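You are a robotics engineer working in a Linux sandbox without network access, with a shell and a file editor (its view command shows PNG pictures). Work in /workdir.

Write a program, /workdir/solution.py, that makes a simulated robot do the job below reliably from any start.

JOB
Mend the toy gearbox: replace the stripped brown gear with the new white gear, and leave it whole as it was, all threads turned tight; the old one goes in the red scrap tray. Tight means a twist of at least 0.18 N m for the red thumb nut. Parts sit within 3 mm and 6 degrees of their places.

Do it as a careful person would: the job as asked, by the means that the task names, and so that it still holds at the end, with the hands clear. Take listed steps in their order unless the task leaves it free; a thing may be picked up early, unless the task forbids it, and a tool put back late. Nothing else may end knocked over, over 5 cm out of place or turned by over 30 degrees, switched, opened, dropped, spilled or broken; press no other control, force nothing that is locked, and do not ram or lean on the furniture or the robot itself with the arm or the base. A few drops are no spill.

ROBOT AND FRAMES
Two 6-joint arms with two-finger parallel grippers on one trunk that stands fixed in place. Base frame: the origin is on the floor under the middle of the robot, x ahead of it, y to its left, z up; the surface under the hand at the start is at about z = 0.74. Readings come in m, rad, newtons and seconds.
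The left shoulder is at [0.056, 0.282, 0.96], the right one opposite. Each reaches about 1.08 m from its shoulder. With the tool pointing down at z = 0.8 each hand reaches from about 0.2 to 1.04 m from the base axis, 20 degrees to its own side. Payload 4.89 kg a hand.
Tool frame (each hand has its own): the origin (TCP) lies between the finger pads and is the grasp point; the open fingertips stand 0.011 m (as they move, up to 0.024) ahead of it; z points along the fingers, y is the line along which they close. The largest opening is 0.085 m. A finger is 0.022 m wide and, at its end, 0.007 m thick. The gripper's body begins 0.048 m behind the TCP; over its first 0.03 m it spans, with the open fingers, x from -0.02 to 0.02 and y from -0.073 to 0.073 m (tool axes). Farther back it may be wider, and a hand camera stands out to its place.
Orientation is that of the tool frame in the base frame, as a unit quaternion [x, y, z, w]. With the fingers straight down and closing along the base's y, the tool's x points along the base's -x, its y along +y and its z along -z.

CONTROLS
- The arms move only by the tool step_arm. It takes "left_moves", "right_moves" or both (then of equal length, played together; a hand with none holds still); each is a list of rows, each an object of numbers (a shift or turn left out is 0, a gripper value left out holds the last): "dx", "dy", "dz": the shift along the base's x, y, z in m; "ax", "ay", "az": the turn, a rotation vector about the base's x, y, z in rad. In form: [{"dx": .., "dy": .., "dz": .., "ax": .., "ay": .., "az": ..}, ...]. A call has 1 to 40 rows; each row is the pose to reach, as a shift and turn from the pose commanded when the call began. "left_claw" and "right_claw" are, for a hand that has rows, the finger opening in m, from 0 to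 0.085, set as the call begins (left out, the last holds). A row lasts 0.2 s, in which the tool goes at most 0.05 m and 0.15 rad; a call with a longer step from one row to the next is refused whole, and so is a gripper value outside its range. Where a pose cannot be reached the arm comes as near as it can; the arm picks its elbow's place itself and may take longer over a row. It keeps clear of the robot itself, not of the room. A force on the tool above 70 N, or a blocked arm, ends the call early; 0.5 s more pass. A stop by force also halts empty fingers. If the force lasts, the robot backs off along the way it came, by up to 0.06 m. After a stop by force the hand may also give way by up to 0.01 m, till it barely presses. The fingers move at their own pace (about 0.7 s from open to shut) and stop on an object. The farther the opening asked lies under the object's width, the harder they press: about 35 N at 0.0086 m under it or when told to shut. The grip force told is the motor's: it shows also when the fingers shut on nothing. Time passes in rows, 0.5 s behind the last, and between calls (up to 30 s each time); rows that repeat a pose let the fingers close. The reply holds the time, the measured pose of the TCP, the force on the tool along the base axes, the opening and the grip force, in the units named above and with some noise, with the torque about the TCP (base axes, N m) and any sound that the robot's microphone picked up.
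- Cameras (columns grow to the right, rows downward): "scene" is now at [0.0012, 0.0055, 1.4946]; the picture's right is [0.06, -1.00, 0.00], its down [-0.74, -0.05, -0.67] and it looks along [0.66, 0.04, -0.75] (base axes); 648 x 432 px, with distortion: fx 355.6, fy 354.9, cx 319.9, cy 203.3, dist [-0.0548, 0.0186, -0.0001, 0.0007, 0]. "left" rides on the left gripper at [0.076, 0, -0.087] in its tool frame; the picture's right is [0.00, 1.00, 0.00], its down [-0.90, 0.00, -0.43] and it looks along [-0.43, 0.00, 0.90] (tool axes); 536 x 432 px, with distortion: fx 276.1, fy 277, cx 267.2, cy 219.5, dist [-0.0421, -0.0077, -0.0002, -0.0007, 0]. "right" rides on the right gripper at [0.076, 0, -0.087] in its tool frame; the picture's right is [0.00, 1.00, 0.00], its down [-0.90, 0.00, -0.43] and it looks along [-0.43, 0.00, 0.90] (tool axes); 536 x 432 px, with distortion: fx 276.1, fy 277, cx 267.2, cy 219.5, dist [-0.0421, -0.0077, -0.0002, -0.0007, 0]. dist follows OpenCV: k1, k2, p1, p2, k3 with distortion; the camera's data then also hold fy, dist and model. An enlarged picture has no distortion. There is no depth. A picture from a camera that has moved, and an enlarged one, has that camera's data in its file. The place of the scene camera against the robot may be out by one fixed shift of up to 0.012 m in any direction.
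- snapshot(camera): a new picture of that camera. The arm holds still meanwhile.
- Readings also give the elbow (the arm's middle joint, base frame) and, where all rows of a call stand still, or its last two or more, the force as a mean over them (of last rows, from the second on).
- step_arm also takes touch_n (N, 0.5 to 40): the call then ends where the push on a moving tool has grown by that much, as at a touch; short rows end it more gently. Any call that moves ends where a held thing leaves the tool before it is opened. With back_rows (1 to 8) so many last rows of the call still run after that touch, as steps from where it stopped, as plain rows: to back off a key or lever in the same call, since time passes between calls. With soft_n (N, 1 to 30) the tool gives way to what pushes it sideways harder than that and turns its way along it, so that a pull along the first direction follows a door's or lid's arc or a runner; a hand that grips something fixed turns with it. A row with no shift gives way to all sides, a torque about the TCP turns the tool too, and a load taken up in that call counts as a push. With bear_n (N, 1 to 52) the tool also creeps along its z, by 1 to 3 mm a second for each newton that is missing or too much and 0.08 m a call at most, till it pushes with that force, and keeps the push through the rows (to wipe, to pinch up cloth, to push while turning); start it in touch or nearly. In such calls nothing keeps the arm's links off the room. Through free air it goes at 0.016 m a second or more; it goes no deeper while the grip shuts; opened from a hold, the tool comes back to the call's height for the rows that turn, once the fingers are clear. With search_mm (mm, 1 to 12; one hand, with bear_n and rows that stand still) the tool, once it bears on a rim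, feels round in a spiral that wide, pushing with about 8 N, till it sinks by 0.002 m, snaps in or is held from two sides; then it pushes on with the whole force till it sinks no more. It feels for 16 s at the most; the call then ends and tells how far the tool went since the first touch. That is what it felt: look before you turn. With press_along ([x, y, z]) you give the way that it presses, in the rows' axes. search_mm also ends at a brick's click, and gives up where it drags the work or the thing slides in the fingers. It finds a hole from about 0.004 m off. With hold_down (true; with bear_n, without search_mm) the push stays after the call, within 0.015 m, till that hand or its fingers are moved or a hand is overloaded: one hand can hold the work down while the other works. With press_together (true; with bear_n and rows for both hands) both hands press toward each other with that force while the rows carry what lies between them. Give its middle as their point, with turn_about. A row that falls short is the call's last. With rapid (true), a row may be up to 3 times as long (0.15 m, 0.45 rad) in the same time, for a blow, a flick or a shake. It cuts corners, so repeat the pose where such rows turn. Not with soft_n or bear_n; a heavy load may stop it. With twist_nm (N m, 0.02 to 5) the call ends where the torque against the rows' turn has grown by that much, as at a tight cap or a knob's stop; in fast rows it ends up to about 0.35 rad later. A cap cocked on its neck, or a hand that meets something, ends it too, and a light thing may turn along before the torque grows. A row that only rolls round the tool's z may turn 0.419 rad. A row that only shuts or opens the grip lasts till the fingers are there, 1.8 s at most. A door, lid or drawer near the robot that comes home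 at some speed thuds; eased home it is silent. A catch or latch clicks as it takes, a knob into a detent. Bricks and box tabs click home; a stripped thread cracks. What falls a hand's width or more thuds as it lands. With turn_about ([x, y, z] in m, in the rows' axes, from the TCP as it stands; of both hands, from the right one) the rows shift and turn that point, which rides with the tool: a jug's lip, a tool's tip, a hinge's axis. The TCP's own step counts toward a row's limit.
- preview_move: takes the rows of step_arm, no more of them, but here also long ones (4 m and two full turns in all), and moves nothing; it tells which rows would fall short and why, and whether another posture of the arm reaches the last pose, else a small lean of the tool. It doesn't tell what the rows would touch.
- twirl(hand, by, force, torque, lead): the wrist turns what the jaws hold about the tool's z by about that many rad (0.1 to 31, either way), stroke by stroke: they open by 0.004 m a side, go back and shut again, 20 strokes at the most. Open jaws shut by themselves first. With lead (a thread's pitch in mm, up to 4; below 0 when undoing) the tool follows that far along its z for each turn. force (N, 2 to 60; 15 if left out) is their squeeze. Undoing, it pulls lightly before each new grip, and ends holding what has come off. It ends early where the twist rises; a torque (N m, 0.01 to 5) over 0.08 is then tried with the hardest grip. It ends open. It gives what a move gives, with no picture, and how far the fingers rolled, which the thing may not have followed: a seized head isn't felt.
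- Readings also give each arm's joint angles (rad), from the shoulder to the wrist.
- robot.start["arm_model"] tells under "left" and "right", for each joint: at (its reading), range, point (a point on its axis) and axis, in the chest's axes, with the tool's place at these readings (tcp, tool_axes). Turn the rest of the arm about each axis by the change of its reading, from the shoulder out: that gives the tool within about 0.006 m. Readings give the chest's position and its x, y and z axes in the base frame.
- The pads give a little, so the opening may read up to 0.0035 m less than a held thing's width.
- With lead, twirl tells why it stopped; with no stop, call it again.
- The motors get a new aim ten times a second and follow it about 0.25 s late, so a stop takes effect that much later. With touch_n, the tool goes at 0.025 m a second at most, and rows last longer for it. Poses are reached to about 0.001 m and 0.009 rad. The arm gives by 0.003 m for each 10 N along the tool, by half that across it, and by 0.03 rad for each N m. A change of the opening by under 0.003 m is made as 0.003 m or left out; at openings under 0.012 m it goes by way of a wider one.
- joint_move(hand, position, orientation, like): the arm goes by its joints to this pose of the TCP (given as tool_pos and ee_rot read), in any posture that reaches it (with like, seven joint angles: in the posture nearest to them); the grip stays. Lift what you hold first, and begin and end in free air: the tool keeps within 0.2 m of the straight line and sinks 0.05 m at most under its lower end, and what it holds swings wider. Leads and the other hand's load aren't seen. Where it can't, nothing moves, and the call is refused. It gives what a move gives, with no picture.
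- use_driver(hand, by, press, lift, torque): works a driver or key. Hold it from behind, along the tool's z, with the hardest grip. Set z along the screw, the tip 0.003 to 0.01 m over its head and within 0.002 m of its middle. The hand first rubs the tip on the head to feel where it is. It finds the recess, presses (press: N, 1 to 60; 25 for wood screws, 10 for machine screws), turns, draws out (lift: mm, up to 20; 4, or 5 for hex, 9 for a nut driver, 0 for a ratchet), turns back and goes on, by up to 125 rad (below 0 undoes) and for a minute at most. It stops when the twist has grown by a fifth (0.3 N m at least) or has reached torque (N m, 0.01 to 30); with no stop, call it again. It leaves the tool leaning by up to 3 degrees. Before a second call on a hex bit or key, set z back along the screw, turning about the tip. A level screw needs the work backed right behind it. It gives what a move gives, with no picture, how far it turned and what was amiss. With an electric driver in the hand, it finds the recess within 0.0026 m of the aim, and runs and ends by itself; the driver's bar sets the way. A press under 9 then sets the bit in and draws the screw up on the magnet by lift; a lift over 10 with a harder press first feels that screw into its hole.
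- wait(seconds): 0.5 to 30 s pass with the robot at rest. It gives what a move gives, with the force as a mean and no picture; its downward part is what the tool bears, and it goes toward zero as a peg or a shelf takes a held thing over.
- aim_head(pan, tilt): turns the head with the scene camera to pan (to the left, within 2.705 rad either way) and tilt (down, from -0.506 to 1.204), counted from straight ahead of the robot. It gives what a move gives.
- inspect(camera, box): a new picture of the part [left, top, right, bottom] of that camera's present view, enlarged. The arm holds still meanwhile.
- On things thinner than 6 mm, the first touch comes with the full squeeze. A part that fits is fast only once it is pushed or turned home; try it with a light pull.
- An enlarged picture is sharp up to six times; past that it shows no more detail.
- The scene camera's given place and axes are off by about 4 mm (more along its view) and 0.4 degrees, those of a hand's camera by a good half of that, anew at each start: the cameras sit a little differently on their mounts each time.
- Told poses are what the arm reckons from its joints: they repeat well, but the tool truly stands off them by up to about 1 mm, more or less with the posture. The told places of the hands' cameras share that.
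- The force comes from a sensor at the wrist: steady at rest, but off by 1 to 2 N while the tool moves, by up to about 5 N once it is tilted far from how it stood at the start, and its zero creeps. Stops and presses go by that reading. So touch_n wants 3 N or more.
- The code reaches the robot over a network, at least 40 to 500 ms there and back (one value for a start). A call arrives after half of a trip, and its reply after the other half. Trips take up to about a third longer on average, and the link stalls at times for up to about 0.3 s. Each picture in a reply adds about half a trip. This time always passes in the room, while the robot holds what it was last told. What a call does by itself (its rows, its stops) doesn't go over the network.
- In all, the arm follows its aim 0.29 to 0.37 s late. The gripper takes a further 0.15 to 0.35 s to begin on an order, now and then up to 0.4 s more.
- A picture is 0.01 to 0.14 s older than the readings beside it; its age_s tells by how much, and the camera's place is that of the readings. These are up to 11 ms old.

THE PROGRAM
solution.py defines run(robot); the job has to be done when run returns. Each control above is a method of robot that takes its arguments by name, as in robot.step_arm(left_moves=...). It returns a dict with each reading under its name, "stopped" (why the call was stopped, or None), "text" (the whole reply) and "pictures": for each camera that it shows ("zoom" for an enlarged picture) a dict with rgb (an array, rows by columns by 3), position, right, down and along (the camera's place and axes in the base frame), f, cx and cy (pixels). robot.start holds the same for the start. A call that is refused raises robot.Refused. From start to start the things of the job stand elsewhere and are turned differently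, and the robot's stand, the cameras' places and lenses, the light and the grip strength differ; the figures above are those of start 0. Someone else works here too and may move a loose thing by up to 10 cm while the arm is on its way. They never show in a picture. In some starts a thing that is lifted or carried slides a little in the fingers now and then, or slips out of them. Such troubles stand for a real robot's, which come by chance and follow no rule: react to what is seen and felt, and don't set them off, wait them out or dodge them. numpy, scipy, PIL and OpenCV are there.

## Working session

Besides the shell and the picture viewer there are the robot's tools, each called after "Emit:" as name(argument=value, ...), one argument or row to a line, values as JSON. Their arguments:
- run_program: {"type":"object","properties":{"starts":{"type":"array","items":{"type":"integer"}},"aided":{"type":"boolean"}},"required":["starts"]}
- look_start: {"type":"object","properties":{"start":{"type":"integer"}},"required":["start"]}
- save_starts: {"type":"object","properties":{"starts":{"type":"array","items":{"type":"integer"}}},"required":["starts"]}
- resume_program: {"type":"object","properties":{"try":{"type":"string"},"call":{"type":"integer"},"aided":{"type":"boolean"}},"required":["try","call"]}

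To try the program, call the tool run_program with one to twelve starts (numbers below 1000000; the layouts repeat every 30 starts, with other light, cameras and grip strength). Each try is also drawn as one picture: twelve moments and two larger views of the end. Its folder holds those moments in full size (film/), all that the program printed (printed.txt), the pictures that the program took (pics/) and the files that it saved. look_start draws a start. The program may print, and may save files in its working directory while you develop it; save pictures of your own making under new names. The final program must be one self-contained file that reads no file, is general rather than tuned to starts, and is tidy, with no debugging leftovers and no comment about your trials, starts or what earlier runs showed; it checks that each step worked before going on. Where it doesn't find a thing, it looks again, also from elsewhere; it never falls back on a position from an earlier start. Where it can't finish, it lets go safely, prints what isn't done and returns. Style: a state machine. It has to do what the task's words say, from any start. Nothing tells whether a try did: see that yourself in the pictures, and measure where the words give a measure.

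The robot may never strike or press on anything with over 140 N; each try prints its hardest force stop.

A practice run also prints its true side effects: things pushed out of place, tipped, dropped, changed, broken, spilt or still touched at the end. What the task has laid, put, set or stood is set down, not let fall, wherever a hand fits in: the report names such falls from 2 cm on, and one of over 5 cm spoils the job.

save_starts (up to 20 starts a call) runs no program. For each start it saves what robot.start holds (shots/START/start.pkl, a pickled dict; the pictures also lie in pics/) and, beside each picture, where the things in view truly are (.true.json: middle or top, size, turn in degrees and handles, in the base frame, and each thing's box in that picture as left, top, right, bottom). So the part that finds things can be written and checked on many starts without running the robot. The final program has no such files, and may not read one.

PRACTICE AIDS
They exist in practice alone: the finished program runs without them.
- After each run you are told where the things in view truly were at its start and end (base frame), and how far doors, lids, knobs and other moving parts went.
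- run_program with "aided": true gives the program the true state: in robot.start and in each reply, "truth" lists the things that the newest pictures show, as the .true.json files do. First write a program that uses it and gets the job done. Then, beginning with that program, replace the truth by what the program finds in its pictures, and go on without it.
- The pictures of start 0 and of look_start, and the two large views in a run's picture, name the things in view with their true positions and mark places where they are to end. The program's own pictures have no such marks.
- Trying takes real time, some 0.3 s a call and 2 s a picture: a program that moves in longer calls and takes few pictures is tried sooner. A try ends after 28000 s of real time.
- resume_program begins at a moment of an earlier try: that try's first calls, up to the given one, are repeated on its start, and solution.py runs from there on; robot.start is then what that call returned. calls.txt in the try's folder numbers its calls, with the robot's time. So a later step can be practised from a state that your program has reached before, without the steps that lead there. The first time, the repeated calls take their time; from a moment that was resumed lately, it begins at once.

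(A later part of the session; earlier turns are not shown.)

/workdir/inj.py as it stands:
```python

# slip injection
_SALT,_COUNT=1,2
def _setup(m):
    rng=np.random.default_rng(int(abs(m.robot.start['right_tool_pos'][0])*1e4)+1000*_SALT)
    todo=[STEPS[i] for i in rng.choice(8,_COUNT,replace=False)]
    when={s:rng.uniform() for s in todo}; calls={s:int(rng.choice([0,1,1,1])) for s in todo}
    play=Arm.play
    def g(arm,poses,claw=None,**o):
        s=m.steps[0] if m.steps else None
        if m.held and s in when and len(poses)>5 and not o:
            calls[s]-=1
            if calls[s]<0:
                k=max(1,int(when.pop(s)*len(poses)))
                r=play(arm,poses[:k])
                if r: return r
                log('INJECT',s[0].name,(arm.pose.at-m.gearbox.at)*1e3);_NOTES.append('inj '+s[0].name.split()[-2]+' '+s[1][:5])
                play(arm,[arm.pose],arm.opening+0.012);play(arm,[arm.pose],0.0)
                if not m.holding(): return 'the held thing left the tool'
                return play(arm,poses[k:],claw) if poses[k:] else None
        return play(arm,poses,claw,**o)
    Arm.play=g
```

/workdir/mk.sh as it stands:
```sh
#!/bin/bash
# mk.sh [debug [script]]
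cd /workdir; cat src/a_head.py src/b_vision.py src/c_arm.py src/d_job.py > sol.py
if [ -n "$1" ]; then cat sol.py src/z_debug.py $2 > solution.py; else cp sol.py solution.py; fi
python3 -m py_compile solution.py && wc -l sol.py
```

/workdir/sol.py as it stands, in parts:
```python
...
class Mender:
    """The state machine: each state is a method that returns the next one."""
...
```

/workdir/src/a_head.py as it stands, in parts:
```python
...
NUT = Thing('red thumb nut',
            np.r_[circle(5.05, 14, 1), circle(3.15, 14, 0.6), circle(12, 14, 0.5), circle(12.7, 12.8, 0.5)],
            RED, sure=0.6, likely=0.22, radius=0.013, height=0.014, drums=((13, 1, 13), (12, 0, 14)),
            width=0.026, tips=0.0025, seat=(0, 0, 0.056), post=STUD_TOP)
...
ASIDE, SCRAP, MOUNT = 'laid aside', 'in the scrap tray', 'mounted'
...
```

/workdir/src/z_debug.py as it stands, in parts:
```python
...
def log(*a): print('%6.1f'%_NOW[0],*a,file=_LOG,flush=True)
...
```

```bash
cd /workdir && sed -n 330,800p src/d_job.py; cat src/z_debug.py
```

```text
    def comes_free(self):
        """Lifts the fingers by a little, and tells by the weight whether the case stays behind."""
        start, before = self.arm.pose, self.arm.load()
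        self.arm.move(start.nudged(0.0035 * UP))
        if self.arm.load() - before < CASE_WEIGHT / 2:
            return True
        self.arm.move(start)
        return False

    def holding(self):
        """Whether the part is still in hand; after it has fallen the fingers may shut on something thinner."""
        return bool(self.held) and self.arm.opening > self.girth - 0.004

    def confirm_hold(self):
        if not self.holding():
            raise Setback(f'the {self.part.name} slipped out of the fingers')

    def held_well(self):
        """Whether the part is held by its top, straight and in the middle."""
        return (self.held.tilt > PI - 0.08 and abs(self.arm.opening - self.part.width) < 0.004
                and np.hypot(*self.held.at[:2]) < 0.012)

    def lowering(self, spot):
        """The hand as it sets the part down on a spot, as upright as the hand may lean."""
        part, tool = self.part, hand_at(spot.at, spot.yaw)
        righting = shortest_turn((tool * self.held).axis, UP)
        limit = STOOP if self.held.axis[0] > 3 * abs(self.held.axis[1]) else LEAN
        tool = tool.nudged(0, righting * limit / max(np.linalg.norm(righting), limit))
        tool = tool.nudged(spot.at + part.height / 2 * UP - middle(part, tool * self.held))
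        tool = self.arm.leaned_to_reach(tool, spot.at, 0.035)
        grasp = Grasp(tool, self.arm.opening, self.arm.opening + ELBOW_ROOM, 0)
        lowest = min(cloud(part, tool * self.held)[:, 2].min(), grasp.lowest())
        return replace(grasp, tool=tool.nudged((spot.at[2] - lowest) * UP))

    def free_spot(self):
        """The handiest place with bare table all round the part and room for the hand."""
        part, around = self.part, self.surroundings()
        room = np.minimum(self.bare, self.room(self.spots))
        heading = np.array([np.sin(self.work_yaw), np.cos(self.work_yaw)])
        least = np.min([ndimage.shift(room, s * heading / MAP_STEP, order=0)
                        for s in np.linspace(-part.stretch, part.stretch, 13 if part.stretch else 1)], axis=0)
        offset = self.spots - self.gearbox.at[:2]
        wanted = part.radius + (0.028 if self.held_well() else 0.045)
        cost = (np.linalg.norm(offset + [0.05, 0], axis=-1) + 10 * np.maximum(wanted - least, 0)
                + 3 * np.maximum(offset[..., 0], 0)
                + 3 * np.maximum(np.linalg.norm(self.spots - self.arm.base[:2], axis=-1) - 0.86, 0))
        roomy = least > part.radius + 0.01
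        for point in self.spots[roomy][np.argsort(cost[roomy])[::25]]:
            spot = level(self.over(point, 0), self.work_yaw)
            if not self.lowering(spot).intrusion(around):
                return spot
        raise GiveUp(f'there is no room for the {part.name}')

    def set_down(self, spot):
        """Lowers the part till it stands, and lets go."""
        arm, tool = self.arm, self.lowering(spot).tool
        self.travel(tool.nudged(0.035 * UP))
        touched = arm.sink(tool.nudged(-0.01 * UP), 3.5)
        self.confirm_hold()
        if not touched or arm.pose.at[2] > tool.at[2] + 0.012:
            self.bare[np.linalg.norm(self.spots - spot.at[:2], axis=-1) < 0.03] = 0
            raise Setback(f'the {self.part.name} found no footing')
        self.let_go()

    def let_go(self):
        """Opens the fingers and draws them back. A gear that fell is not trusted to be upright."""
        arm, part = self.arm, self.part
        if self.held:
            pose = arm.pose * self.held
            self.places[part] = pose * part.overturned if part.more and not self.holding() else pose
            self.held = None
        if arm.opening > 2 * MM and arm.read('grasp_force') > 5:
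            arm.grip(min(arm.opening + ELBOW_ROOM, WIDE_OPEN))
        arm.move(arm.within_reach(arm.pose * Pose(-0.03 * UP)), pace=0.01)

    def empty_hand(self):
        if self.holding():
            self.arm.move(self.arm.within_reach(self.arm.pose.nudged(0.015 * UP)), pace=0.005)
            self.set_down(self.free_spot())
        else:
            self.let_go()

    # ------------------------------------------------------------------ one step of the job

    def prepare(self):
        """Makes sure of the place where the part is to go."""
        if self.goal == SCRAP:
            self.find(TRAY)
        elif self.goal == MOUNT:
            self.sight_posts()
        return self.seek

    def seek(self):
        pose = self.find(self.part)
        if self.arrived(pose):
            return self.tighten if self.steps[0] == (NUT, MOUNT) else self.next_step
        on_stud = pose.tilt < 0.2 and np.linalg.norm((pose.at - self.gearbox.at)[:2]) < 4 * MM
        return self.unscrew if self.part is NUT and on_stud else self.pick_up

    def seated(self, part, pose):
        seat = self.seat(part)
        askew = abs(nearest(pose.yaw, seat.yaw, PI) - seat.yaw) if part.stretch else 0.0
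        return np.linalg.norm(pose.at - seat.at) < 3 * MM and max(pose.tilt, askew) < 0.06

    def arrived(self, pose):
        part = self.part
        if self.goal == MOUNT:
            return self.seated(part, pose)
        if self.goal == SCRAP:
            inside = self.places[TRAY].inverse().apply(middle(part, pose))
            return bool(np.all(np.abs(inside) < [0.036, 0.03, 0.026]))
        return bool(self.standing(part, pose)) and self.room(spine(part, pose)).min() > part.radius + 0.006

    def at_nut(self):
        """The pose from which the fingers reach the nut all along its thread."""
        return hand_at(self.seat(NUT).at + (0.005 + FINGER) * UP, lean_and_yaw(self.arm.pose)[1])

    def unscrew(self):
        """Turns the nut all along its thread, and tells by the weight whether it is free."""
        arm, opening = self.arm, NUT.width + 0.013
        if self.seated(NUT, self.places[NUT]):
            self.places[GEARBOX] = level(self.over(self.places[NUT].at, 0), self.gearbox.yaw)
        self.travel(hand_at(self.over(self.gearbox.at, TRAVEL), self.work_yaw), claw=opening)
        for turns in (THREAD_TURNS, 2, 2, 2):
            for _ in range(turns):
                arm.move(self.at_nut(), claw=opening)
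                arm.twirl(by=-2 * PI, force=20)
            arm.move(self.at_nut(), claw=opening)
            arm.grip(0.0)
            if abs(arm.opening - NUT.width) > 0.004:
                raise Setback('the fingers missed the nut')
            if self.comes_free():
                break
        else:
            raise Setback('the nut does not come off')
        self.held, self.girth = Pose((0, 0, FINGER), DOWN), arm.opening
        arm.move(arm.pose.nudged(0.012 * UP), pace=0.004)
        return self.carry

    def pick_up(self):
        arm, part, pose = self.arm, self.part, self.places[self.part]
        grasp = self.plan_grasp(pose)
        tool, way = grasp.tool, grasp.tool.axis
        heights, clear = cloud(part, pose)[:, 2], self.table + (STUD_TOP if self.on_gearbox(pose) else TRAY.height)
        self.travel(tool.nudged((max(heights.max(), clear) + 0.008 - grasp.lowest()) / way[2] * way), grasp.opening)
        self.misses.append(tool)
        if arm.sink(tool, 5, way) and (tool.at - arm.pose.at) @ way > 2 * MM:
            raise Setback(f'the fingers met something at the {part.name}')
        arm.grip(0.0)
        if abs(arm.opening - grasp.width) > 0.005:
            raise Setback(f'the fingers missed the {part.name}')
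        held = arm.pose.inverse() * pose
        if self.on_gearbox(pose) and not self.seated(part, pose) and not self.comes_free():
            raise Setback(f'the {part.name} is stuck')
        self.held, self.girth = held, arm.opening
        self.misses.pop()
        arm.move(arm.within_reach(arm.pose.nudged(max(clear + 0.004 - heights.min(), 0.012) * UP)), pace=0.005)
        return self.carry

    def carry(self):
        """A part that is not held well is first stood on the table, to be taken anew."""
        self.confirm_hold()
        if self.held_well():
            self.look_in_hand()
        if self.goal == ASIDE or not self.held_well():
            return self.put_aside
        return self.scrap if self.goal == SCRAP else self.mount

    def put_aside(self):
        self.set_down(self.free_spot())
        return self.check

    def scrap(self):
        tray = self.examine(TRAY)
        if not tray:
            raise Setback('the scrap tray is no longer where it was')
        self.set_down(level(tray.at + TRAY_FLOOR * UP, self.yaw_for(TRAY, tray)))
        return self.check

    def mount(self):
        """Threads the part onto its post and takes it down to its seat."""
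        arm, part, seat = self.arm, self.part, self.seat(self.part)
        top = self.table + part.post
        home = self.table + THREAD_START if part is NUT else seat.at[2]

        def holding_at(z):
            yaw = (hand_at(seat.at, seat.yaw) * self.held).yaw
            return level(np.r_[seat.at[:2], z], nearest(seat.yaw, yaw, PI) if part.stretch else yaw) * self.held.inverse()

        def foot():
            return (arm.pose * self.held).at[2]

        self.travel(holding_at(top + 0.011))
        for miss in FEELERS:
            self.confirm_hold()
            self.look_in_hand()
            seat = self.seat(part) * Pose([miss.real, miss.imag, 0])
            arm.move(holding_at(top + 0.005), pace=0.005)
            arm.sink(holding_at(home - 0.004), 5)
            for force in (6, 7, 8, 10):
                if home + 1.2 * MM < foot() < top and self.holding():
                    arm.sink(arm.pose.nudged((home - 0.004 - foot()) * UP), force)
            self.confirm_hold()
            if foot() < home + 1.5 * MM:
                break
            arm.move(arm.pose.nudged((top + 0.01 - foot()) * UP), pace=0.005)
        else:
            raise Setback(f'the {part.name} does not go onto its post')
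        if part is not NUT:
            self.let_go()
            return self.check
        arm.sink(arm.pose.nudged(-0.006 * UP), 8)
        self.places[NUT], self.held = arm.pose * self.held, None
        return self.tighten

    def tighten(self):
        """A nut that lies at its seat and only spins there is the wrong way up for the thread."""
        arm, seat, was_seated = self.arm, self.seat(NUT), self.seated(NUT, self.places[NUT])
        if arm.opening > NUT.width + 0.004:
            arm.move(self.at_nut())
        for _ in range(4 if was_seated else THREAD_TURNS + 2):
            stop = arm.twirl(by=2 * PI, force=15, lead=1.0, torque=TIGHT)
            arm.move(self.at_nut(), claw=NUT.width + 0.013)
            if stop:
                break
        self.places[NUT] = seat * NUT.overturned if was_seated and not stop else seat
        if 'torque asked' not in stop:
            raise Setback('the nut does not get tight')
        return self.check

    def check(self):
        if not self.arrived(self.find(self.part)):
            raise Setback(f'the {self.part.name} is not {self.goal} yet')
        return self.next_step

    def next_step(self):
        print(f'The {self.part.name} is {self.goal}.')
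        self.steps.pop(0)
        self.rounds, self.misses = 0, []
        return self.prepare if self.steps else self.finish

    def recover(self):
        """Empties the hand and lifts it clear; the step then begins anew."""
        print(f'Trying again: {self.trouble}.')
        if not self.arm:
            return self.locate
        self.empty_hand()
        return self.prepare if NUT in self.places else self.survey

    def finish(self):
        with suppress(Setback, self.robot.Refused):
            self.overlook(VANTAGES[0])
        print('The gearbox is mended.')

    def give_up(self):
        print(f'Stopping: {self.trouble}.')
        if self.arm:
            for action in (self.empty_hand, self.let_go, lambda: self.overlook(VANTAGES[0])):
                with suppress(Setback, GiveUp, self.robot.Refused):
                    action()
        print('Not done: ' + '; '.join(f'{part.name} {goal}' for part, goal in dict.fromkeys(self.steps)) + '.')


def run(robot):
    Mender(robot).run()


# ======== debug harness
import pickle, time, traceback
np.set_printoptions(precision=2, suppress=True, linewidth=200)
_LOG=open('log.txt','w'); _T={}; _VIEWS=[]; _M=[None]; _NOW=[0]
def log(*a): print('%6.1f'%_NOW[0],*a,file=_LOG,flush=True)
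def _learn(r):
    for t in r.get('truth') or []: _T[t['name']]=t
    if 'time' in r: _NOW[0]=r['time']
class _Robot:
    def __init__(s,r): s.r=r;s.start=r.start;s.Refused=r.Refused;_learn(r.start)
    def __getattr__(s,k):
        f=getattr(s.r,k)
        def g(**kw):
            r=f(**kw);_learn(r);m=_M[0];side=m.arm.side if m.arm else 'right'
            if k in('step_arm','twirl'):
                o={a:b for a,b in kw.items() if not a.endswith('_moves')};n=len(kw.get(side+'_moves',[]))
                log('     ',k,n,o,np.array(r[side+'_tool_pos'])*1e3,'F',r[side+'_contact_force'],'w %.1f'%(r[side+'_grip_width']*1e3),(r['stopped'] or '')[:60],r.get('fingers rolled',''),*[l for l in r['text'].split('\n') if 'sound' in l or 'reach' in l])
            return r
        return g
def _truth(name):
    t=_T.get(name if name!='gearbox' else 'gearbox case')
    return t
def _err(thing,pose):
    t=_truth(thing.name)
    if pose is None or t is None: return 'truth %s'%(t and (t['centre'],t['tilt'],t['yaw']),)
    c=pose.apply(UP*(thing.height/2 if thing is not GEARBOX else .036))
    return 'err %s tilt %.1f/%s yaw %.1f/%s at %s'%((c-t['centre'])*1e3,np.degrees(pose.tilt),t['tilt'],np.degrees(pose.yaw),t['yaw'],t['centre'])
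def _wrap(cls,name,after):
    f=getattr(cls,name)
    def g(*a,**k):
        r=f(*a,**k);after(r,*a);return r
    g.__name__=name;setattr(cls,name,g)
def _keep(v,arm,*a):
    _VIEWS.append(dict(pic=v.picture,cam=(v.camera.at,v.camera.turn.as_quat()),tool=(arm.pose.at,arm.pose.turn.as_quat()),truth=dict(_T),t=_NOW[0],by=[f.name for f in traceback.extract_stack()[-7:-2] if f.name!='g'],part=_M[0].part.name if _M[0].steps else None))
_wrap(Arm,'zoom',_keep);_wrap(Arm,'snapshot',_keep)
_pd=pin_down
def pin_down(*a,**k):
    r=_pd(*a,**k);log('   pin_down v%d match %.2f'%(len(_VIEWS)-1,r[0]),r[1].at*1e3,'tilt %.1f'%np.degrees(r[1].tilt));return r
_wrap(Mender,'recognise',lambda r,m,th,*a:log('  RECOG' if r else '  NORECOG',th.name,_err(th,r)))
_wrap(Mender,'study',lambda r,m,th,c:log('  STUDY' if r else '  NOSTUDY',th.name,'clue',(c.at-m.gearbox.at)[:2]*1e3,_err(th,r)))
_ap=any_pose
def any_pose(*a,**k):
    r=_ap(*a,**k);log('   pin_down v%d match %.2f'%(len(_VIEWS)-1,r[0]));return r
def _plog(r,m,pose):
    l,y=lean_and_yaw(r.tool);h=r.tool.inverse()*pose
    log('  PLAN',m.part.name,'at',(pose.at-m.gearbox.at)*1e3,'lean',np.degrees(l[:2]).round(),'yaw %.0f w %.0f/%.0f'%(np.degrees(y),r.width*1e3,r.opening*1e3),'held',h.at*1e3,h.axis,'intr %.1f low %.1f'%(r.intrusion(m.surroundings())*1e3,(r.lowest()-m.table)*1e3))
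    _PLANS.append(dict(part=m.part.name,table=m.table,side=m.arm.side,places={t.name:(p.at,p.turn.as_quat()) for t,p in m.places.items()},t=_NOW[0]))
_PLANS=[]
_wrap(Mender,'plan_grasp',_plog)
_wrap(Mender,'look_in_hand',lambda r,m:log('  HAND',m.part.name,m.held.at*1e3,_err(m.part,m.arm.pose*m.held)))
_wrap(Mender,'sight_posts',lambda r,m:log('  POSTS',_err(GEARBOX,m.gearbox)))
_wrap(Mender,'survey',lambda r,m:log('  SURVEY',_err(GEARBOX,m.gearbox)))
_wrap(Mender,'calibrate',lambda r,m:log('  CAL table %.2f'%(m.table*1e3),m.arm.mount.at*1e3,_err(GEARBOX,m.gearbox)))
_wrap(Mender,'free_spot',lambda r,m:log('  SPOT',m.part.name,(r.at-m.gearbox.at)*1e3))
def _trace(name):
    f=getattr(Mender,name)
    def g(m):
        log('STATE',name,m.steps[0][0].name if m.steps else '',m.trouble if name in('recover','give_up') else '');return f(m)
    setattr(Mender,name,g)
for _n in 'locate survey calibrate prepare seek unscrew pick_up carry put_aside scrap mount tighten check recover finish give_up review'.split():
    if hasattr(Mender,_n): _trace(_n)
_NOTES=[]
def _verdict():
    if not _T: return ''
    bad=[];g=np.array(_T['gearbox case']['centre'])
    for n,o in ((NUT.name,(0,0,.027)),(BRIDGE.name,(0,0,.015)),(BLUE_GEAR.name,(0,0,-.008)),(NEW_GEAR.name,(0,.0335,-.013))):
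        t=_T.get(n)
        if not t or np.linalg.norm(np.array(t['centre'])-g-o)>.002 or min(t['tilt'],180-t['tilt'] if n in(NUT.name,BRIDGE.name) else 99)>3: bad.append(n)
        elif t['tilt']>90: _NOTES.append(n+' flipped')
    if np.linalg.norm(np.array(_T[OLD_GEAR.name]['centre'])-_T.get(TRAY.name,{'centre':[0,0,0]})['centre'])>.04: bad.append('old')
    return 'BAD %s'%bad if bad else 'ok'
def run(robot):
    global print
    import builtins
    def print(*a,**k):
        if k.get('file'): builtins.print(*a,**k)
        else:
            builtins.print('PRINT',*a,file=_LOG,flush=True)
            if not str(a[0]).startswith('The ') or 'mended' in a[0]: builtins.print(*a)
    m=_M[0]=Mender(_Robot(robot))
    if '_setup' in globals(): _setup(m)
    try:
        _script(m) if '_script' in globals() else m.run()
    except Exception:
        print(traceback.format_exc())
    log('END',*['%s %s t%s y%s|'%(n,_T[n]['centre'],_T[n]['tilt'],_T[n]['yaw']) for n in ['gearbox case']+[t.name for t in (NUT,BRIDGE,BLUE_GEAR,NEW_GEAR,OLD_GEAR,TRAY)] if n in _T],'cpu %.0f'%time.process_time())
    print('VERDICT',_verdict(),'t=%.0f'%_NOW[0],_NOTES)
    pickle.dump(dict(views=_VIEWS,grey=m.grey,bare=m.bare,table=m.table,plans=_PLANS),open('views.pkl','wb'))
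```

```bash
cd /workdir && ./mk.sh debug inj.py && cat lv.sh && ls runs | tail -5
```

```text
1304 sol.py
#!/bin/bash
grep -v step_arm runs/$1/log.txt | grep -v ' tint' | cut -c1-${2:-170} | awk '/pin_down/{m=m" "$5; next} {print $0 (m?" m="m:""); m=""}'
022_start3
022_start5
022_start7
022_start8
022_start9
```

Emit:
run_program(
  starts=[3,7,10,11,13,14],
  aided=true,
)

```text
start 3: the program ran to its end; ended at 744 s after 200 calls; force stops 0; side effects: none; picture: runs/023_start3/film.png
truly, at the start (base frame, m): gearbox case middle [0.722, -0.13, 0.776], turned -90.0 degrees; new white gear middle [0.642, -0.178, 0.751], turned 13.0 degrees; orange gear middle [0.722, -0.158, 0.759], turned -90.0 degrees; green gear middle [0.722, -0.191, 0.762], turned -90.0 degrees; blue gear middle [0.722, -0.13, 0.768], turned -90.0 degrees; clear bridge middle [0.722, -0.13, 0.791], turned -90.0 degrees; red thumb nut middle [0.722, -0.13, 0.803], turned -90.0 degrees; stripped brown gear middle [0.722, -0.096, 0.763], turned -90.0 degrees; scrap tray top [0.604, 0.02, 0.744], turned -87.0 degrees; red scrap tray middle [0.604, 0.02, 0.752], turned -87.0 degrees; red lamp lens middle [0.587, -0.505, 0.747], turned -90.0 degrees; green power button middle [0.587, -0.56, 0.752], turned -90.0 degrees; circuit board middle [0.702, -0.495, 0.748], turned 0.0 degrees; handset case middle [0.597, -0.68, 0.748], turned -90.0 degrees
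truly, at the end (base frame, m): gearbox case middle [0.722, -0.13, 0.776], turned -90.0 degrees; new white gear middle [0.722, -0.097, 0.763], turned 25.0 degrees; orange gear middle [0.722, -0.158, 0.759], turned -90.0 degrees; green gear middle [0.723, -0.191, 0.762], turned -90.0 degrees; blue gear middle [0.722, -0.13, 0.768], turned -90.0 degrees; clear bridge middle [0.722, -0.13, 0.791], turned -90.0 degrees; red thumb nut middle [0.722, -0.13, 0.803], turned 64.0 degrees; stripped brown gear middle [0.604, 0.021, 0.755], turned -90.0 degrees; scrap tray top [0.604, 0.02, 0.744], turned -87.0 degrees; red scrap tray middle [0.604, 0.02, 0.752], turned -87.0 degrees; gearbox leaflet middle [0.973, -0.136, 0.873], turned -103.0 degrees; circuit board middle [0.702, -0.495, 0.748], turned 0.0 degrees
Trying again: the held thing left the tool.
The gearbox is mended.
VERDICT ok t=743 ['inj thumb laid ', 'inj white mount']

start 7: the program ran to its end; ended at 829 s after 243 calls; force stops 0; side effects: none; picture: runs/023_start7/film.png
truly, at the start (base frame, m): gearbox case middle [0.822, -0.13, 0.776], turned -90.0 degrees; new white gear middle [0.757, -0.325, 0.751], turned -96.0 degrees; orange gear middle [0.822, -0.158, 0.759], turned -90.0 degrees; green gear middle [0.822, -0.191, 0.762], turned -90.0 degrees; blue gear middle [0.822, -0.13, 0.768], turned -90.0 degrees; clear bridge middle [0.822, -0.13, 0.791], turned -90.0 degrees; red thumb nut middle [0.822, -0.13, 0.803], turned -90.0 degrees; stripped brown gear middle [0.822, -0.096, 0.763], turned -90.0 degrees; scrap tray top [0.704, -0.024, 0.744], turned -117.0 degrees; red lamp lens middle [0.687, -0.505, 0.747], turned -90.0 degrees; red scrap tray middle [0.704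, -0.024, 0.752], turned -117.0 degrees; green power button middle [0.687, -0.56, 0.752], turned -90.0 degrees; circuit board middle [0.802, -0.495, 0.748], turned 0.0 degrees
truly, at the end (base frame, m): gearbox case middle [0.822, -0.13, 0.776], turned -90.0 degrees; new white gear middle [0.822, -0.096, 0.763], turned -85.0 degrees; orange gear middle [0.822, -0.158, 0.759], turned -89.0 degrees; green gear middle [0.823, -0.191, 0.762], turned -90.0 degrees; blue gear middle [0.822, -0.13, 0.768], turned -87.0 degrees; clear bridge middle [0.822, -0.13, 0.791], turned -90.0 degrees; red thumb nut middle [0.822, -0.13, 0.803], turned 63.0 degrees; stripped brown gear middle [0.704, -0.023, 0.755], turned -90.0 degrees; scrap tray top [0.704, -0.024, 0.744], turned -117.0 degrees; red scrap tray middle [0.704, -0.024, 0.752], turned -117.0 degrees; gearbox leaflet middle [1.004, -0.21, 0.873], turned -91.0 degrees; circuit board middle [0.802, -0.495, 0.748], turned 0.0 degrees
Trying again: the held thing left the tool.
Trying again: stopped in row 4 (right hand): the held thing left the tool; the commanded pose is now the measured one.
Trying again: the fingers missed the new white gear.
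Trying again: the held thing left the tool.
The gearbox is mended.
VERDICT ok t=828 ['inj clear laid ', 'inj clear mount', 'clear bridge flipped']

start 10: the program ran to its end; ended at 796 s after 226 calls; force stops 0; side effects: none; picture: runs/023_start10/film.png
truly, at the start (base frame, m): gearbox case middle [0.772, -0.13, 0.776], turned -90.0 degrees; new white gear middle [0.635, -0.227, 0.751], turned -58.0 degrees; orange gear middle [0.772, -0.158, 0.759], turned -90.0 degrees; green gear middle [0.772, -0.191, 0.762], turned -90.0 degrees; blue gear middle [0.772, -0.13, 0.768], turned -90.0 degrees; clear bridge middle [0.772, -0.13, 0.791], turned -90.0 degrees; red thumb nut middle [0.772, -0.13, 0.803], turned -90.0 degrees; stripped brown gear middle [0.772, -0.096, 0.763], turned -90.0 degrees; scrap tray top [0.629, -0.013, 0.744], turned -98.0 degrees; red lamp lens middle [0.637, -0.505, 0.747], turned -90.0 degrees; red scrap tray middle [0.629, -0.013, 0.752], turned -98.0 degrees; green power button middle [0.637, -0.56, 0.752], turned -90.0 degrees; circuit board middle [0.752, -0.495, 0.748], turned 0.0 degrees; handset case middle [0.647, -0.68, 0.748], turned -90.0 degrees
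truly, at the end (base frame, m): gearbox case middle [0.772, -0.129, 0.776], turned -90.0 degrees; new white gear middle [0.772, -0.096, 0.763], turned -65.0 degrees; orange gear middle [0.772, -0.158, 0.759], turned -89.0 degrees; green gear middle [0.772, -0.191, 0.762], turned -89.0 degrees; blue gear middle [0.773, -0.129, 0.768], turned -92.0 degrees; clear bridge middle [0.772, -0.129, 0.791], turned -90.0 degrees; red thumb nut middle [0.772, -0.129, 0.803], turned 69.0 degrees; stripped brown gear middle [0.629, -0.013, 0.755], turned -90.0 degrees; scrap tray top [0.629, -0.013, 0.744], turned -98.0 degrees; red scrap tray middle [0.629, -0.013, 0.752], turned -98.0 degrees; gearbox leaflet middle [1.029, -0.129, 0.873], turned -85.0 degrees; circuit board middle [0.752, -0.495, 0.748], turned 0.0 degrees
Trying again: the held thing left the tool.
Trying again: the held thing left the tool.
Trying again: stopped in row 8 (right hand): the held thing left the tool; the commanded pose is now the measured one.
The gearbox is mended.
VERDICT ok t=796 ['inj clear laid ', 'inj blue laid ']

start 11: the program ran to its end; ended at 863 s after 243 calls; force stops 0; side effects: none; picture: runs/023_start11/film.png
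truly, at the start (base frame, m): gearbox case middle [0.872, -0.13, 0.776], turned -90.0 degrees; new white gear middle [0.962, -0.179, 0.751], turned 9.0 degrees; orange gear middle [0.872, -0.159, 0.759], turned -90.0 degrees; green gear middle [0.872, -0.192, 0.762], turned -90.0 degrees; blue gear middle [0.872, -0.13, 0.768], turned -90.0 degrees; clear bridge middle [0.872, -0.13, 0.791], turned -90.0 degrees; red thumb nut middle [0.872, -0.13, 0.803], turned -90.0 degrees; stripped brown gear middle [0.872, -0.097, 0.763], turned -90.0 degrees; scrap tray top [0.77, 0.069, 0.744], turned -81.0 degrees; red lamp lens middle [0.737, -0.505, 0.747], turned -90.0 degrees; red scrap tray middle [0.77, 0.069, 0.752], turned -81.0 degrees; green power button middle [0.737, -0.56, 0.752], turned -90.0 degrees; circuit board middle [0.852, -0.495, 0.748], turned 0.0 degrees
truly, at the end (base frame, m): gearbox case middle [0.872, -0.13, 0.776], turned -90.0 degrees; new white gear middle [0.872, -0.097, 0.763], turned -114.0 degrees; orange gear middle [0.872, -0.158, 0.759], turned -89.0 degrees; green gear middle [0.873, -0.191, 0.762], turned -90.0 degrees; blue gear middle [0.872, -0.13, 0.768], turned -106.0 degrees; clear bridge middle [0.872, -0.13, 0.791], turned -90.0 degrees; red thumb nut middle [0.872, -0.13, 0.803], turned 78.0 degrees; stripped brown gear middle [0.771, 0.07, 0.755], turned -89.0 degrees; scrap tray top [0.77, 0.069, 0.744], turned -81.0 degrees; red scrap tray middle [0.77, 0.069, 0.752], turned -81.0 degrees; gearbox leaflet middle [1.111, -0.225, 0.873], turned -88.0 degrees; circuit board middle [0.852, -0.495, 0.748], turned 0.0 degrees
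Trying again: stopped in row 39 (right hand): the held thing left the tool; the commanded pose is now the measured one.
Trying again: the fingers missed the blue gear.
Trying again: the held thing left the tool.
The gearbox is mended.
VERDICT ok t=862 ['inj blue mount', 'inj clear mount']

start 13: the program ran to its end; ended at 822 s after 232 calls; force stops 0; side effects: none; picture: runs/023_start13/film.png
truly, at the start (base frame, m): gearbox case middle [0.772, -0.13, 0.776], turned -90.0 degrees; new white gear middle [0.693, -0.073, 0.751], turned 100.0 degrees; orange gear middle [0.772, -0.159, 0.759], turned -90.0 degrees; green gear middle [0.772, -0.192, 0.762], turned -90.0 degrees; blue gear middle [0.772, -0.13, 0.768], turned -90.0 degrees; clear bridge middle [0.772, -0.13, 0.791], turned -90.0 degrees; red thumb nut middle [0.772, -0.13, 0.803], turned -90.0 degrees; stripped brown gear middle [0.772, -0.097, 0.763], turned -90.0 degrees; scrap tray top [0.684, 0.058, 0.744], turned -84.0 degrees; red scrap tray middle [0.684, 0.058, 0.752], turned -84.0 degrees; red lamp lens middle [0.637, -0.505, 0.747], turned -90.0 degrees; green power button middle [0.637, -0.56, 0.752], turned -90.0 degrees
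truly, at the end (base frame, m): gearbox case middle [0.772, -0.13, 0.776], turned -90.0 degrees; new white gear middle [0.771, -0.097, 0.763], turned 122.0 degrees; orange gear middle [0.772, -0.159, 0.759], turned -90.0 degrees; green gear middle [0.773, -0.192, 0.762], turned -90.0 degrees; blue gear middle [0.772, -0.13, 0.768], turned -89.0 degrees; clear bridge middle [0.772, -0.13, 0.791], turned -90.0 degrees; red thumb nut middle [0.772, -0.13, 0.803], turned 78.0 degrees; stripped brown gear middle [0.685, 0.058, 0.755], turned -89.0 degrees; scrap tray top [0.684, 0.058, 0.744], turned -84.0 degrees; red scrap tray middle [0.684, 0.058, 0.752], turned -84.0 degrees; gearbox leaflet middle [0.999, -0.171, 0.873], turned -92.0 degrees; circuit board middle [0.752, -0.495, 0.748], turned 0.0 degrees
Trying again: the held thing left the tool.
Trying again: the held thing left the tool.
The gearbox is mended.
VERDICT ok t=822 ['inj white mount', 'inj blue mount']

start 14: the program ran to its end; ended at 905 s after 276 calls; force stops 0; side effects: none; picture: runs/023_start14/film.png
truly, at the start (base frame, m): gearbox case middle [0.722, -0.13, 0.776], turned -90.0 degrees; new white gear middle [0.829, 0.029, 0.751], turned -180.0 degrees; orange gear middle [0.722, -0.158, 0.759], turned -90.0 degrees; green gear middle [0.722, -0.191, 0.762], turned -90.0 degrees; blue gear middle [0.722, -0.13, 0.768], turned -90.0 degrees; clear bridge middle [0.722, -0.13, 0.791], turned -90.0 degrees; red thumb nut middle [0.722, -0.13, 0.803], turned -90.0 degrees; stripped brown gear middle [0.722, -0.096, 0.763], turned -90.0 degrees; scrap tray top [0.655, 0.043, 0.744], turned -66.0 degrees; red scrap tray middle [0.655, 0.043, 0.752], turned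 -66.0 degrees; red lamp lens middle [0.587, -0.505, 0.747], turned -90.0 degrees; green power button middle [0.587, -0.56, 0.752], turned -90.0 degrees; circuit board middle [0.702, -0.495, 0.748], turned 0.0 degrees; handset case middle [0.597, -0.68, 0.748], turned -90.0 degrees
truly, at the end (base frame, m): gearbox case middle [0.722, -0.129, 0.776], turned -90.0 degrees; new white gear middle [0.722, -0.096, 0.763], turned 91.0 degrees; orange gear middle [0.722, -0.158, 0.759], turned -89.0 degrees; green gear middle [0.723, -0.191, 0.762], turned -89.0 degrees; blue gear middle [0.722, -0.129, 0.768], turned -68.0 degrees; clear bridge middle [0.722, -0.129, 0.791], turned -90.0 degrees; red thumb nut middle [0.722, -0.129, 0.803], turned -26.0 degrees; stripped brown gear middle [0.655, 0.044, 0.755], turned -89.0 degrees; scrap tray top [0.655, 0.043, 0.744], turned -66.0 degrees; red scrap tray middle [0.655, 0.043, 0.752], turned -66.0 degrees; gearbox leaflet middle [1.009, -0.198, 0.873], turned -99.0 degrees; circuit board middle [0.702, -0.495, 0.748], turned 0.0 degrees
Trying again: stopped in row 14 (right hand): the held thing left the tool; the commanded pose is now the measured one.
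Trying again: the held thing left the tool.
Trying again: the blue gear is not mounted yet.
Trying again: the fingers met something at the clear bridge.
Trying again: the held thing left the tool.
The gearbox is mended.
VERDICT ok t=904 ['inj blue mount', 'inj thumb mount']
```

```bash
cd /workdir && for s in 3 7 10 11 13 14; do echo == $s; ./lv.sh 023_start$s 190 | grep -E 'STUDY|recover|INJECT|NORECOG'; awk '/STATE/{if(st=="mount")printf "%s:%d ",p,n; st=$3;p=$5;n=0} /HAND/{n++} END{print ""}' runs/023_start$s/log.txt; done
```

```text
== 3
 281.1 INJECT red thumb nut [-95.67  17.25 122.1 ]
 284.6 STATE recover red thumb nut the held thing left the tool
 410.8 INJECT new white gear [-79.71 -47.84  34.4 ]
white:1 gear:1 bridge:1 thumb:1 
== 7
 294.9 INJECT clear bridge [-0.34 -0.19 88.4 ]
 298.2 STATE recover clear bridge the held thing left the tool
 299.6 STATE recover clear bridge stopped in row 4 (right hand): the held thing left the tool; the commanded pose is now the measured one
 419.9 STATE recover new white gear the fingers missed the new white gear
 428.1   NORECOG new white gear truth ([0.735, -0.271, 0.751], 0, -93.0) m= 0.03
 450.2   STUDY new white gear clue [ -87.6 -144. ] err [-0.26  0.11  0.79] tilt 0.1/0 yaw 68.7/-93.0 at [0.735, -0.271, 0.751] m= 0.34
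 534.1 INJECT clear bridge [-92.63 -45.34 120.7 ]
 537.5 STATE recover clear bridge the held thing left the tool
 543.9   NORECOG clear bridge truth ([0.731, -0.172, 0.745], 180, -109.0) m= 0.10
 566.6   STUDY clear bridge clue [-92. -44.] err [-0.4   0.72  0.54] tilt 1.0/180 yaw 71.0/-109.0 at [0.731, -0.172, 0.745] m= 0.62
white:1 gear:1 bridge:0 bridge:1 thumb:1 
== 10
 293.2 INJECT clear bridge [ 0.08  0.45 93.5 ]
 296.5 STATE recover clear bridge the held thing left the tool
 344.3 INJECT blue gear [ -94.12 -163.75   86.9 ]
 347.8 STATE recover blue gear the held thing left the tool
 370.9   STUDY blue gear clue [ -93.6 -163.2] err [-0.38 -0.12  0.6 ] tilt 0.1/0 yaw -146.0/-89.0 at [0.678, -0.293, 0.756] m= 0.41
 441.6 STATE recover new white gear stopped in row 8 (right hand): the held thing left the tool; the commanded pose is now the measured one
 467.8   STUDY new white gear clue [-136.8  -98.4] err [-0.08 -0.5   1.12] tilt 0.1/0 yaw 68.8/-65.0 at [0.635, -0.227, 0.751] m= 0.34
white:1 gear:1 bridge:1 thumb:1 
== 11
 426.6 STATE recover new white gear stopped in row 39 (right hand): the held thing left the tool; the commanded pose is now the measured one
 454.0   STUDY new white gear clue [ -16.8 -193.2] err [-0.16 -0.36  1.15] tilt 0.1/0 yaw 68.7/-123.0 at [0.855, -0.322, 0.751] m= 0.35
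 502.4 STATE recover blue gear the fingers missed the blue gear
 510.6   NORECOG blue gear truth ([0.694, -0.001, 0.756], 0, -91.0) m= 0.12
 533.2   STUDY blue gear clue [-177.6  129.6] err [0.45 0.56 1.57] tilt 0.3/0 yaw -146.0/-91.0 at [0.694, -0.001, 0.756] m= 0.37
 547.5 INJECT blue gear [-178.27  129.96   47.1 ]
 588.7 INJECT clear bridge [ -97.33 -139.     32.6 ]
 592.1 STATE recover clear bridge the held thing left the tool
white:1 gear:1 bridge:1 thumb:1 
== 13
 414.3 INJECT new white gear [-47.79  47.68 121.3 ]
 417.4 STATE recover new white gear the held thing left the tool
 443.9   STUDY new white gear clue [-60.   45.6] err [ 0.03 -0.35  1.34] tilt 9.6/10 yaw -153.6/119.0 at [0.712, -0.084, 0.754] m= 0.26
 490.2 INJECT blue gear [ -98.18 -131.19   80.7 ]
 493.3 STATE recover blue gear the held thing left the tool
 520.1   STUDY blue gear clue [ -98.4 -130.8] err [-0.3  -0.85  1.18] tilt 0.2/0 yaw 44.2/-90.0 at [0.673, -0.261, 0.756] m= 0.42
white:0 white:1 gear:0 gear:1 bridge:1 thumb:1 
== 14
 327.8 STATE recover blue gear stopped in row 14 (right hand): the held thing left the tool; the commanded pose is now the measured one
 350.7   STUDY blue gear clue [ -86.4 -114. ] err [ 0.42  0.79 -0.33] tilt 0.0/0 yaw -8.5/-78.0 at [0.636, -0.244, 0.756] m= 0.47
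 407.3   NORECOG new white gear truth ([0.829, 0.029, 0.751], 0, -180.0) m= 0.11
 407.3   NORECOG new white gear truth ([0.829, 0.029, 0.751], 0, -180.0) m= 0.11
 407.3   NORECOG new white gear truth ([0.829, 0.029, 0.751], 0, -180.0) m= 0.14
 407.3   NORECOG new white gear truth ([0.829, 0.029, 0.751], 0, -180.0) m= 0.10
 458.2 INJECT blue gear [ -83.31 -112.49  122.6 ]
 461.1 STATE recover blue gear the held thing left the tool
 486.9   STUDY blue gear clue [ -80.4 -103.2] err [ 0.23  0.14 -0.17] tilt 40.8/41 yaw 132.0/-79.0 at [0.644, -0.233, 0.757] m= 0.36
 517.9 STATE recover blue gear the blue gear is not mounted yet
 562.8 STATE recover clear bridge the fingers met something at the clear bridge
 570.9   NORECOG clear bridge truth ([0.54, -0.057, 0.745], 0, -89.0) m= 0.15
 593.0   STUDY clear bridge clue [-182.   72.] err [ 0.53  0.38 -1.05] tilt 1.0/0 yaw 91.1/-89.0 at [0.54, -0.057, 0.745] m= 0.79
 640.1 INJECT red thumb nut [-95.12   8.42 117.2 ]
 643.2 STATE recover red thumb nut the held thing left the tool
 649.8   NORECOG red thumb nut truth ([0.671, -0.126, 0.751], 20, 85.0) m= 0.25
 671.3   STUDY red thumb nut clue [-52.8   3.6] err [ 0.24  0.66 -0.95] tilt 20.0/20 yaw 161.3/85.0 at [0.671, -0.126, 0.751] m= 0.60
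white:1 gear:0 gear:1 bridge:1 thumb:0 thumb:1 
```

```bash
cd /workdir && cat > flip.py <<'E'

# make the program believe that the nut lies overturned
def _setup(m):
    f=Mender.next_step
    def g(s):
        r=f(s)
        if s.steps and s.steps[0]==(NUT,MOUNT):
            s.places[NUT]=s.places[NUT]*NUT.overturned; log('INJECT believed flip')
        return r
    Mender.next_step=g
E
./mk.sh debug flip.py
```

```text
1304 sol.py
```

Emit:
run_program(
  starts=[3,11],
  aided=true,
)

```text
start 3: the program ran to its end; ended at 1203 s after 321 calls; force stops 0; side effects: none; picture: runs/024_start3/film.png
truly, at the start (base frame, m): gearbox case middle [0.722, -0.13, 0.776], turned -90.0 degrees; new white gear middle [0.642, -0.178, 0.751], turned 13.0 degrees; orange gear middle [0.722, -0.158, 0.759], turned -90.0 degrees; green gear middle [0.722, -0.191, 0.762], turned -90.0 degrees; blue gear middle [0.722, -0.13, 0.768], turned -90.0 degrees; clear bridge middle [0.722, -0.13, 0.791], turned -90.0 degrees; red thumb nut middle [0.722, -0.13, 0.803], turned -90.0 degrees; stripped brown gear middle [0.722, -0.096, 0.763], turned -90.0 degrees; scrap tray top [0.604, 0.02, 0.744], turned -87.0 degrees; red scrap tray middle [0.604, 0.02, 0.752], turned -87.0 degrees; red lamp lens middle [0.587, -0.505, 0.747], turned -90.0 degrees; green power button middle [0.587, -0.56, 0.752], turned -90.0 degrees; circuit board middle [0.702, -0.495, 0.748], turned 0.0 degrees; handset case middle [0.597, -0.68, 0.748], turned -90.0 degrees
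truly, at the end (base frame, m): gearbox case middle [0.722, -0.129, 0.776], turned -90.0 degrees; new white gear middle [0.721, -0.096, 0.763], turned 14.0 degrees; orange gear middle [0.722, -0.158, 0.759], turned -90.0 degrees; green gear middle [0.722, -0.191, 0.762], turned -90.0 degrees; blue gear middle [0.722, -0.129, 0.768], turned -90.0 degrees; clear bridge middle [0.722, -0.129, 0.791], turned -90.0 degrees; red thumb nut middle [0.722, -0.129, 0.803], turned 90.0 degrees; stripped brown gear middle [0.603, 0.021, 0.755], turned -90.0 degrees; scrap tray top [0.604, 0.02, 0.744], turned -87.0 degrees; red scrap tray middle [0.604, 0.02, 0.752], turned -87.0 degrees; gearbox leaflet middle [0.973, -0.136, 0.873], turned -103.0 degrees; circuit board middle [0.702, -0.495, 0.748], turned 0.0 degrees
Trying again: the red thumb nut is not mounted yet.
Trying again: the red thumb nut is not mounted yet.
Trying again: the nut does not get tight.
Trying again: the red thumb nut is not mounted yet.
Trying again: the red thumb nut is not mounted yet.
The gearbox is mended.
VERDICT ok t=1203 []

start 11: the program ran to its end; ended at 1249 s after 336 calls; force stops 0; side effects: none; picture: runs/024_start11/film.png
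truly, at the start (base frame, m): gearbox case middle [0.872, -0.13, 0.776], turned -90.0 degrees; new white gear middle [0.962, -0.179, 0.751], turned 9.0 degrees; orange gear middle [0.872, -0.159, 0.759], turned -90.0 degrees; green gear middle [0.872, -0.192, 0.762], turned -90.0 degrees; blue gear middle [0.872, -0.13, 0.768], turned -90.0 degrees; clear bridge middle [0.872, -0.13, 0.791], turned -90.0 degrees; red thumb nut middle [0.872, -0.13, 0.803], turned -90.0 degrees; stripped brown gear middle [0.872, -0.097, 0.763], turned -90.0 degrees; scrap tray top [0.77, 0.069, 0.744], turned -81.0 degrees; red lamp lens middle [0.737, -0.505, 0.747], turned -90.0 degrees; red scrap tray middle [0.77, 0.069, 0.752], turned -81.0 degrees; green power button middle [0.737, -0.56, 0.752], turned -90.0 degrees; circuit board middle [0.852, -0.495, 0.748], turned 0.0 degrees
truly, at the end (base frame, m): gearbox case middle [0.872, -0.13, 0.776], turned -90.0 degrees; new white gear middle [0.871, -0.096, 0.763], turned -96.0 degrees; orange gear middle [0.872, -0.158, 0.759], turned -90.0 degrees; green gear middle [0.872, -0.191, 0.762], turned -90.0 degrees; blue gear middle [0.872, -0.13, 0.768], turned -90.0 degrees; clear bridge middle [0.872, -0.13, 0.791], turned -90.0 degrees; red thumb nut middle [0.872, -0.13, 0.803], turned 29.0 degrees; stripped brown gear middle [0.77, 0.069, 0.755], turned -90.0 degrees; scrap tray top [0.77, 0.069, 0.744], turned -81.0 degrees; red scrap tray middle [0.77, 0.069, 0.752], turned -81.0 degrees; gearbox leaflet middle [1.111, -0.225, 0.873], turned -88.0 degrees; circuit board middle [0.852, -0.495, 0.748], turned 0.0 degrees
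Trying again: the new white gear is not mounted yet.
Trying again: the red thumb nut is not mounted yet.
Trying again: the red thumb nut is not mounted yet.
Trying again: the nut does not get tight.
Trying again: the red thumb nut is not mounted yet.
Trying again: the red thumb nut is not mounted yet.
The gearbox is mended.
VERDICT ok t=1248 []
```

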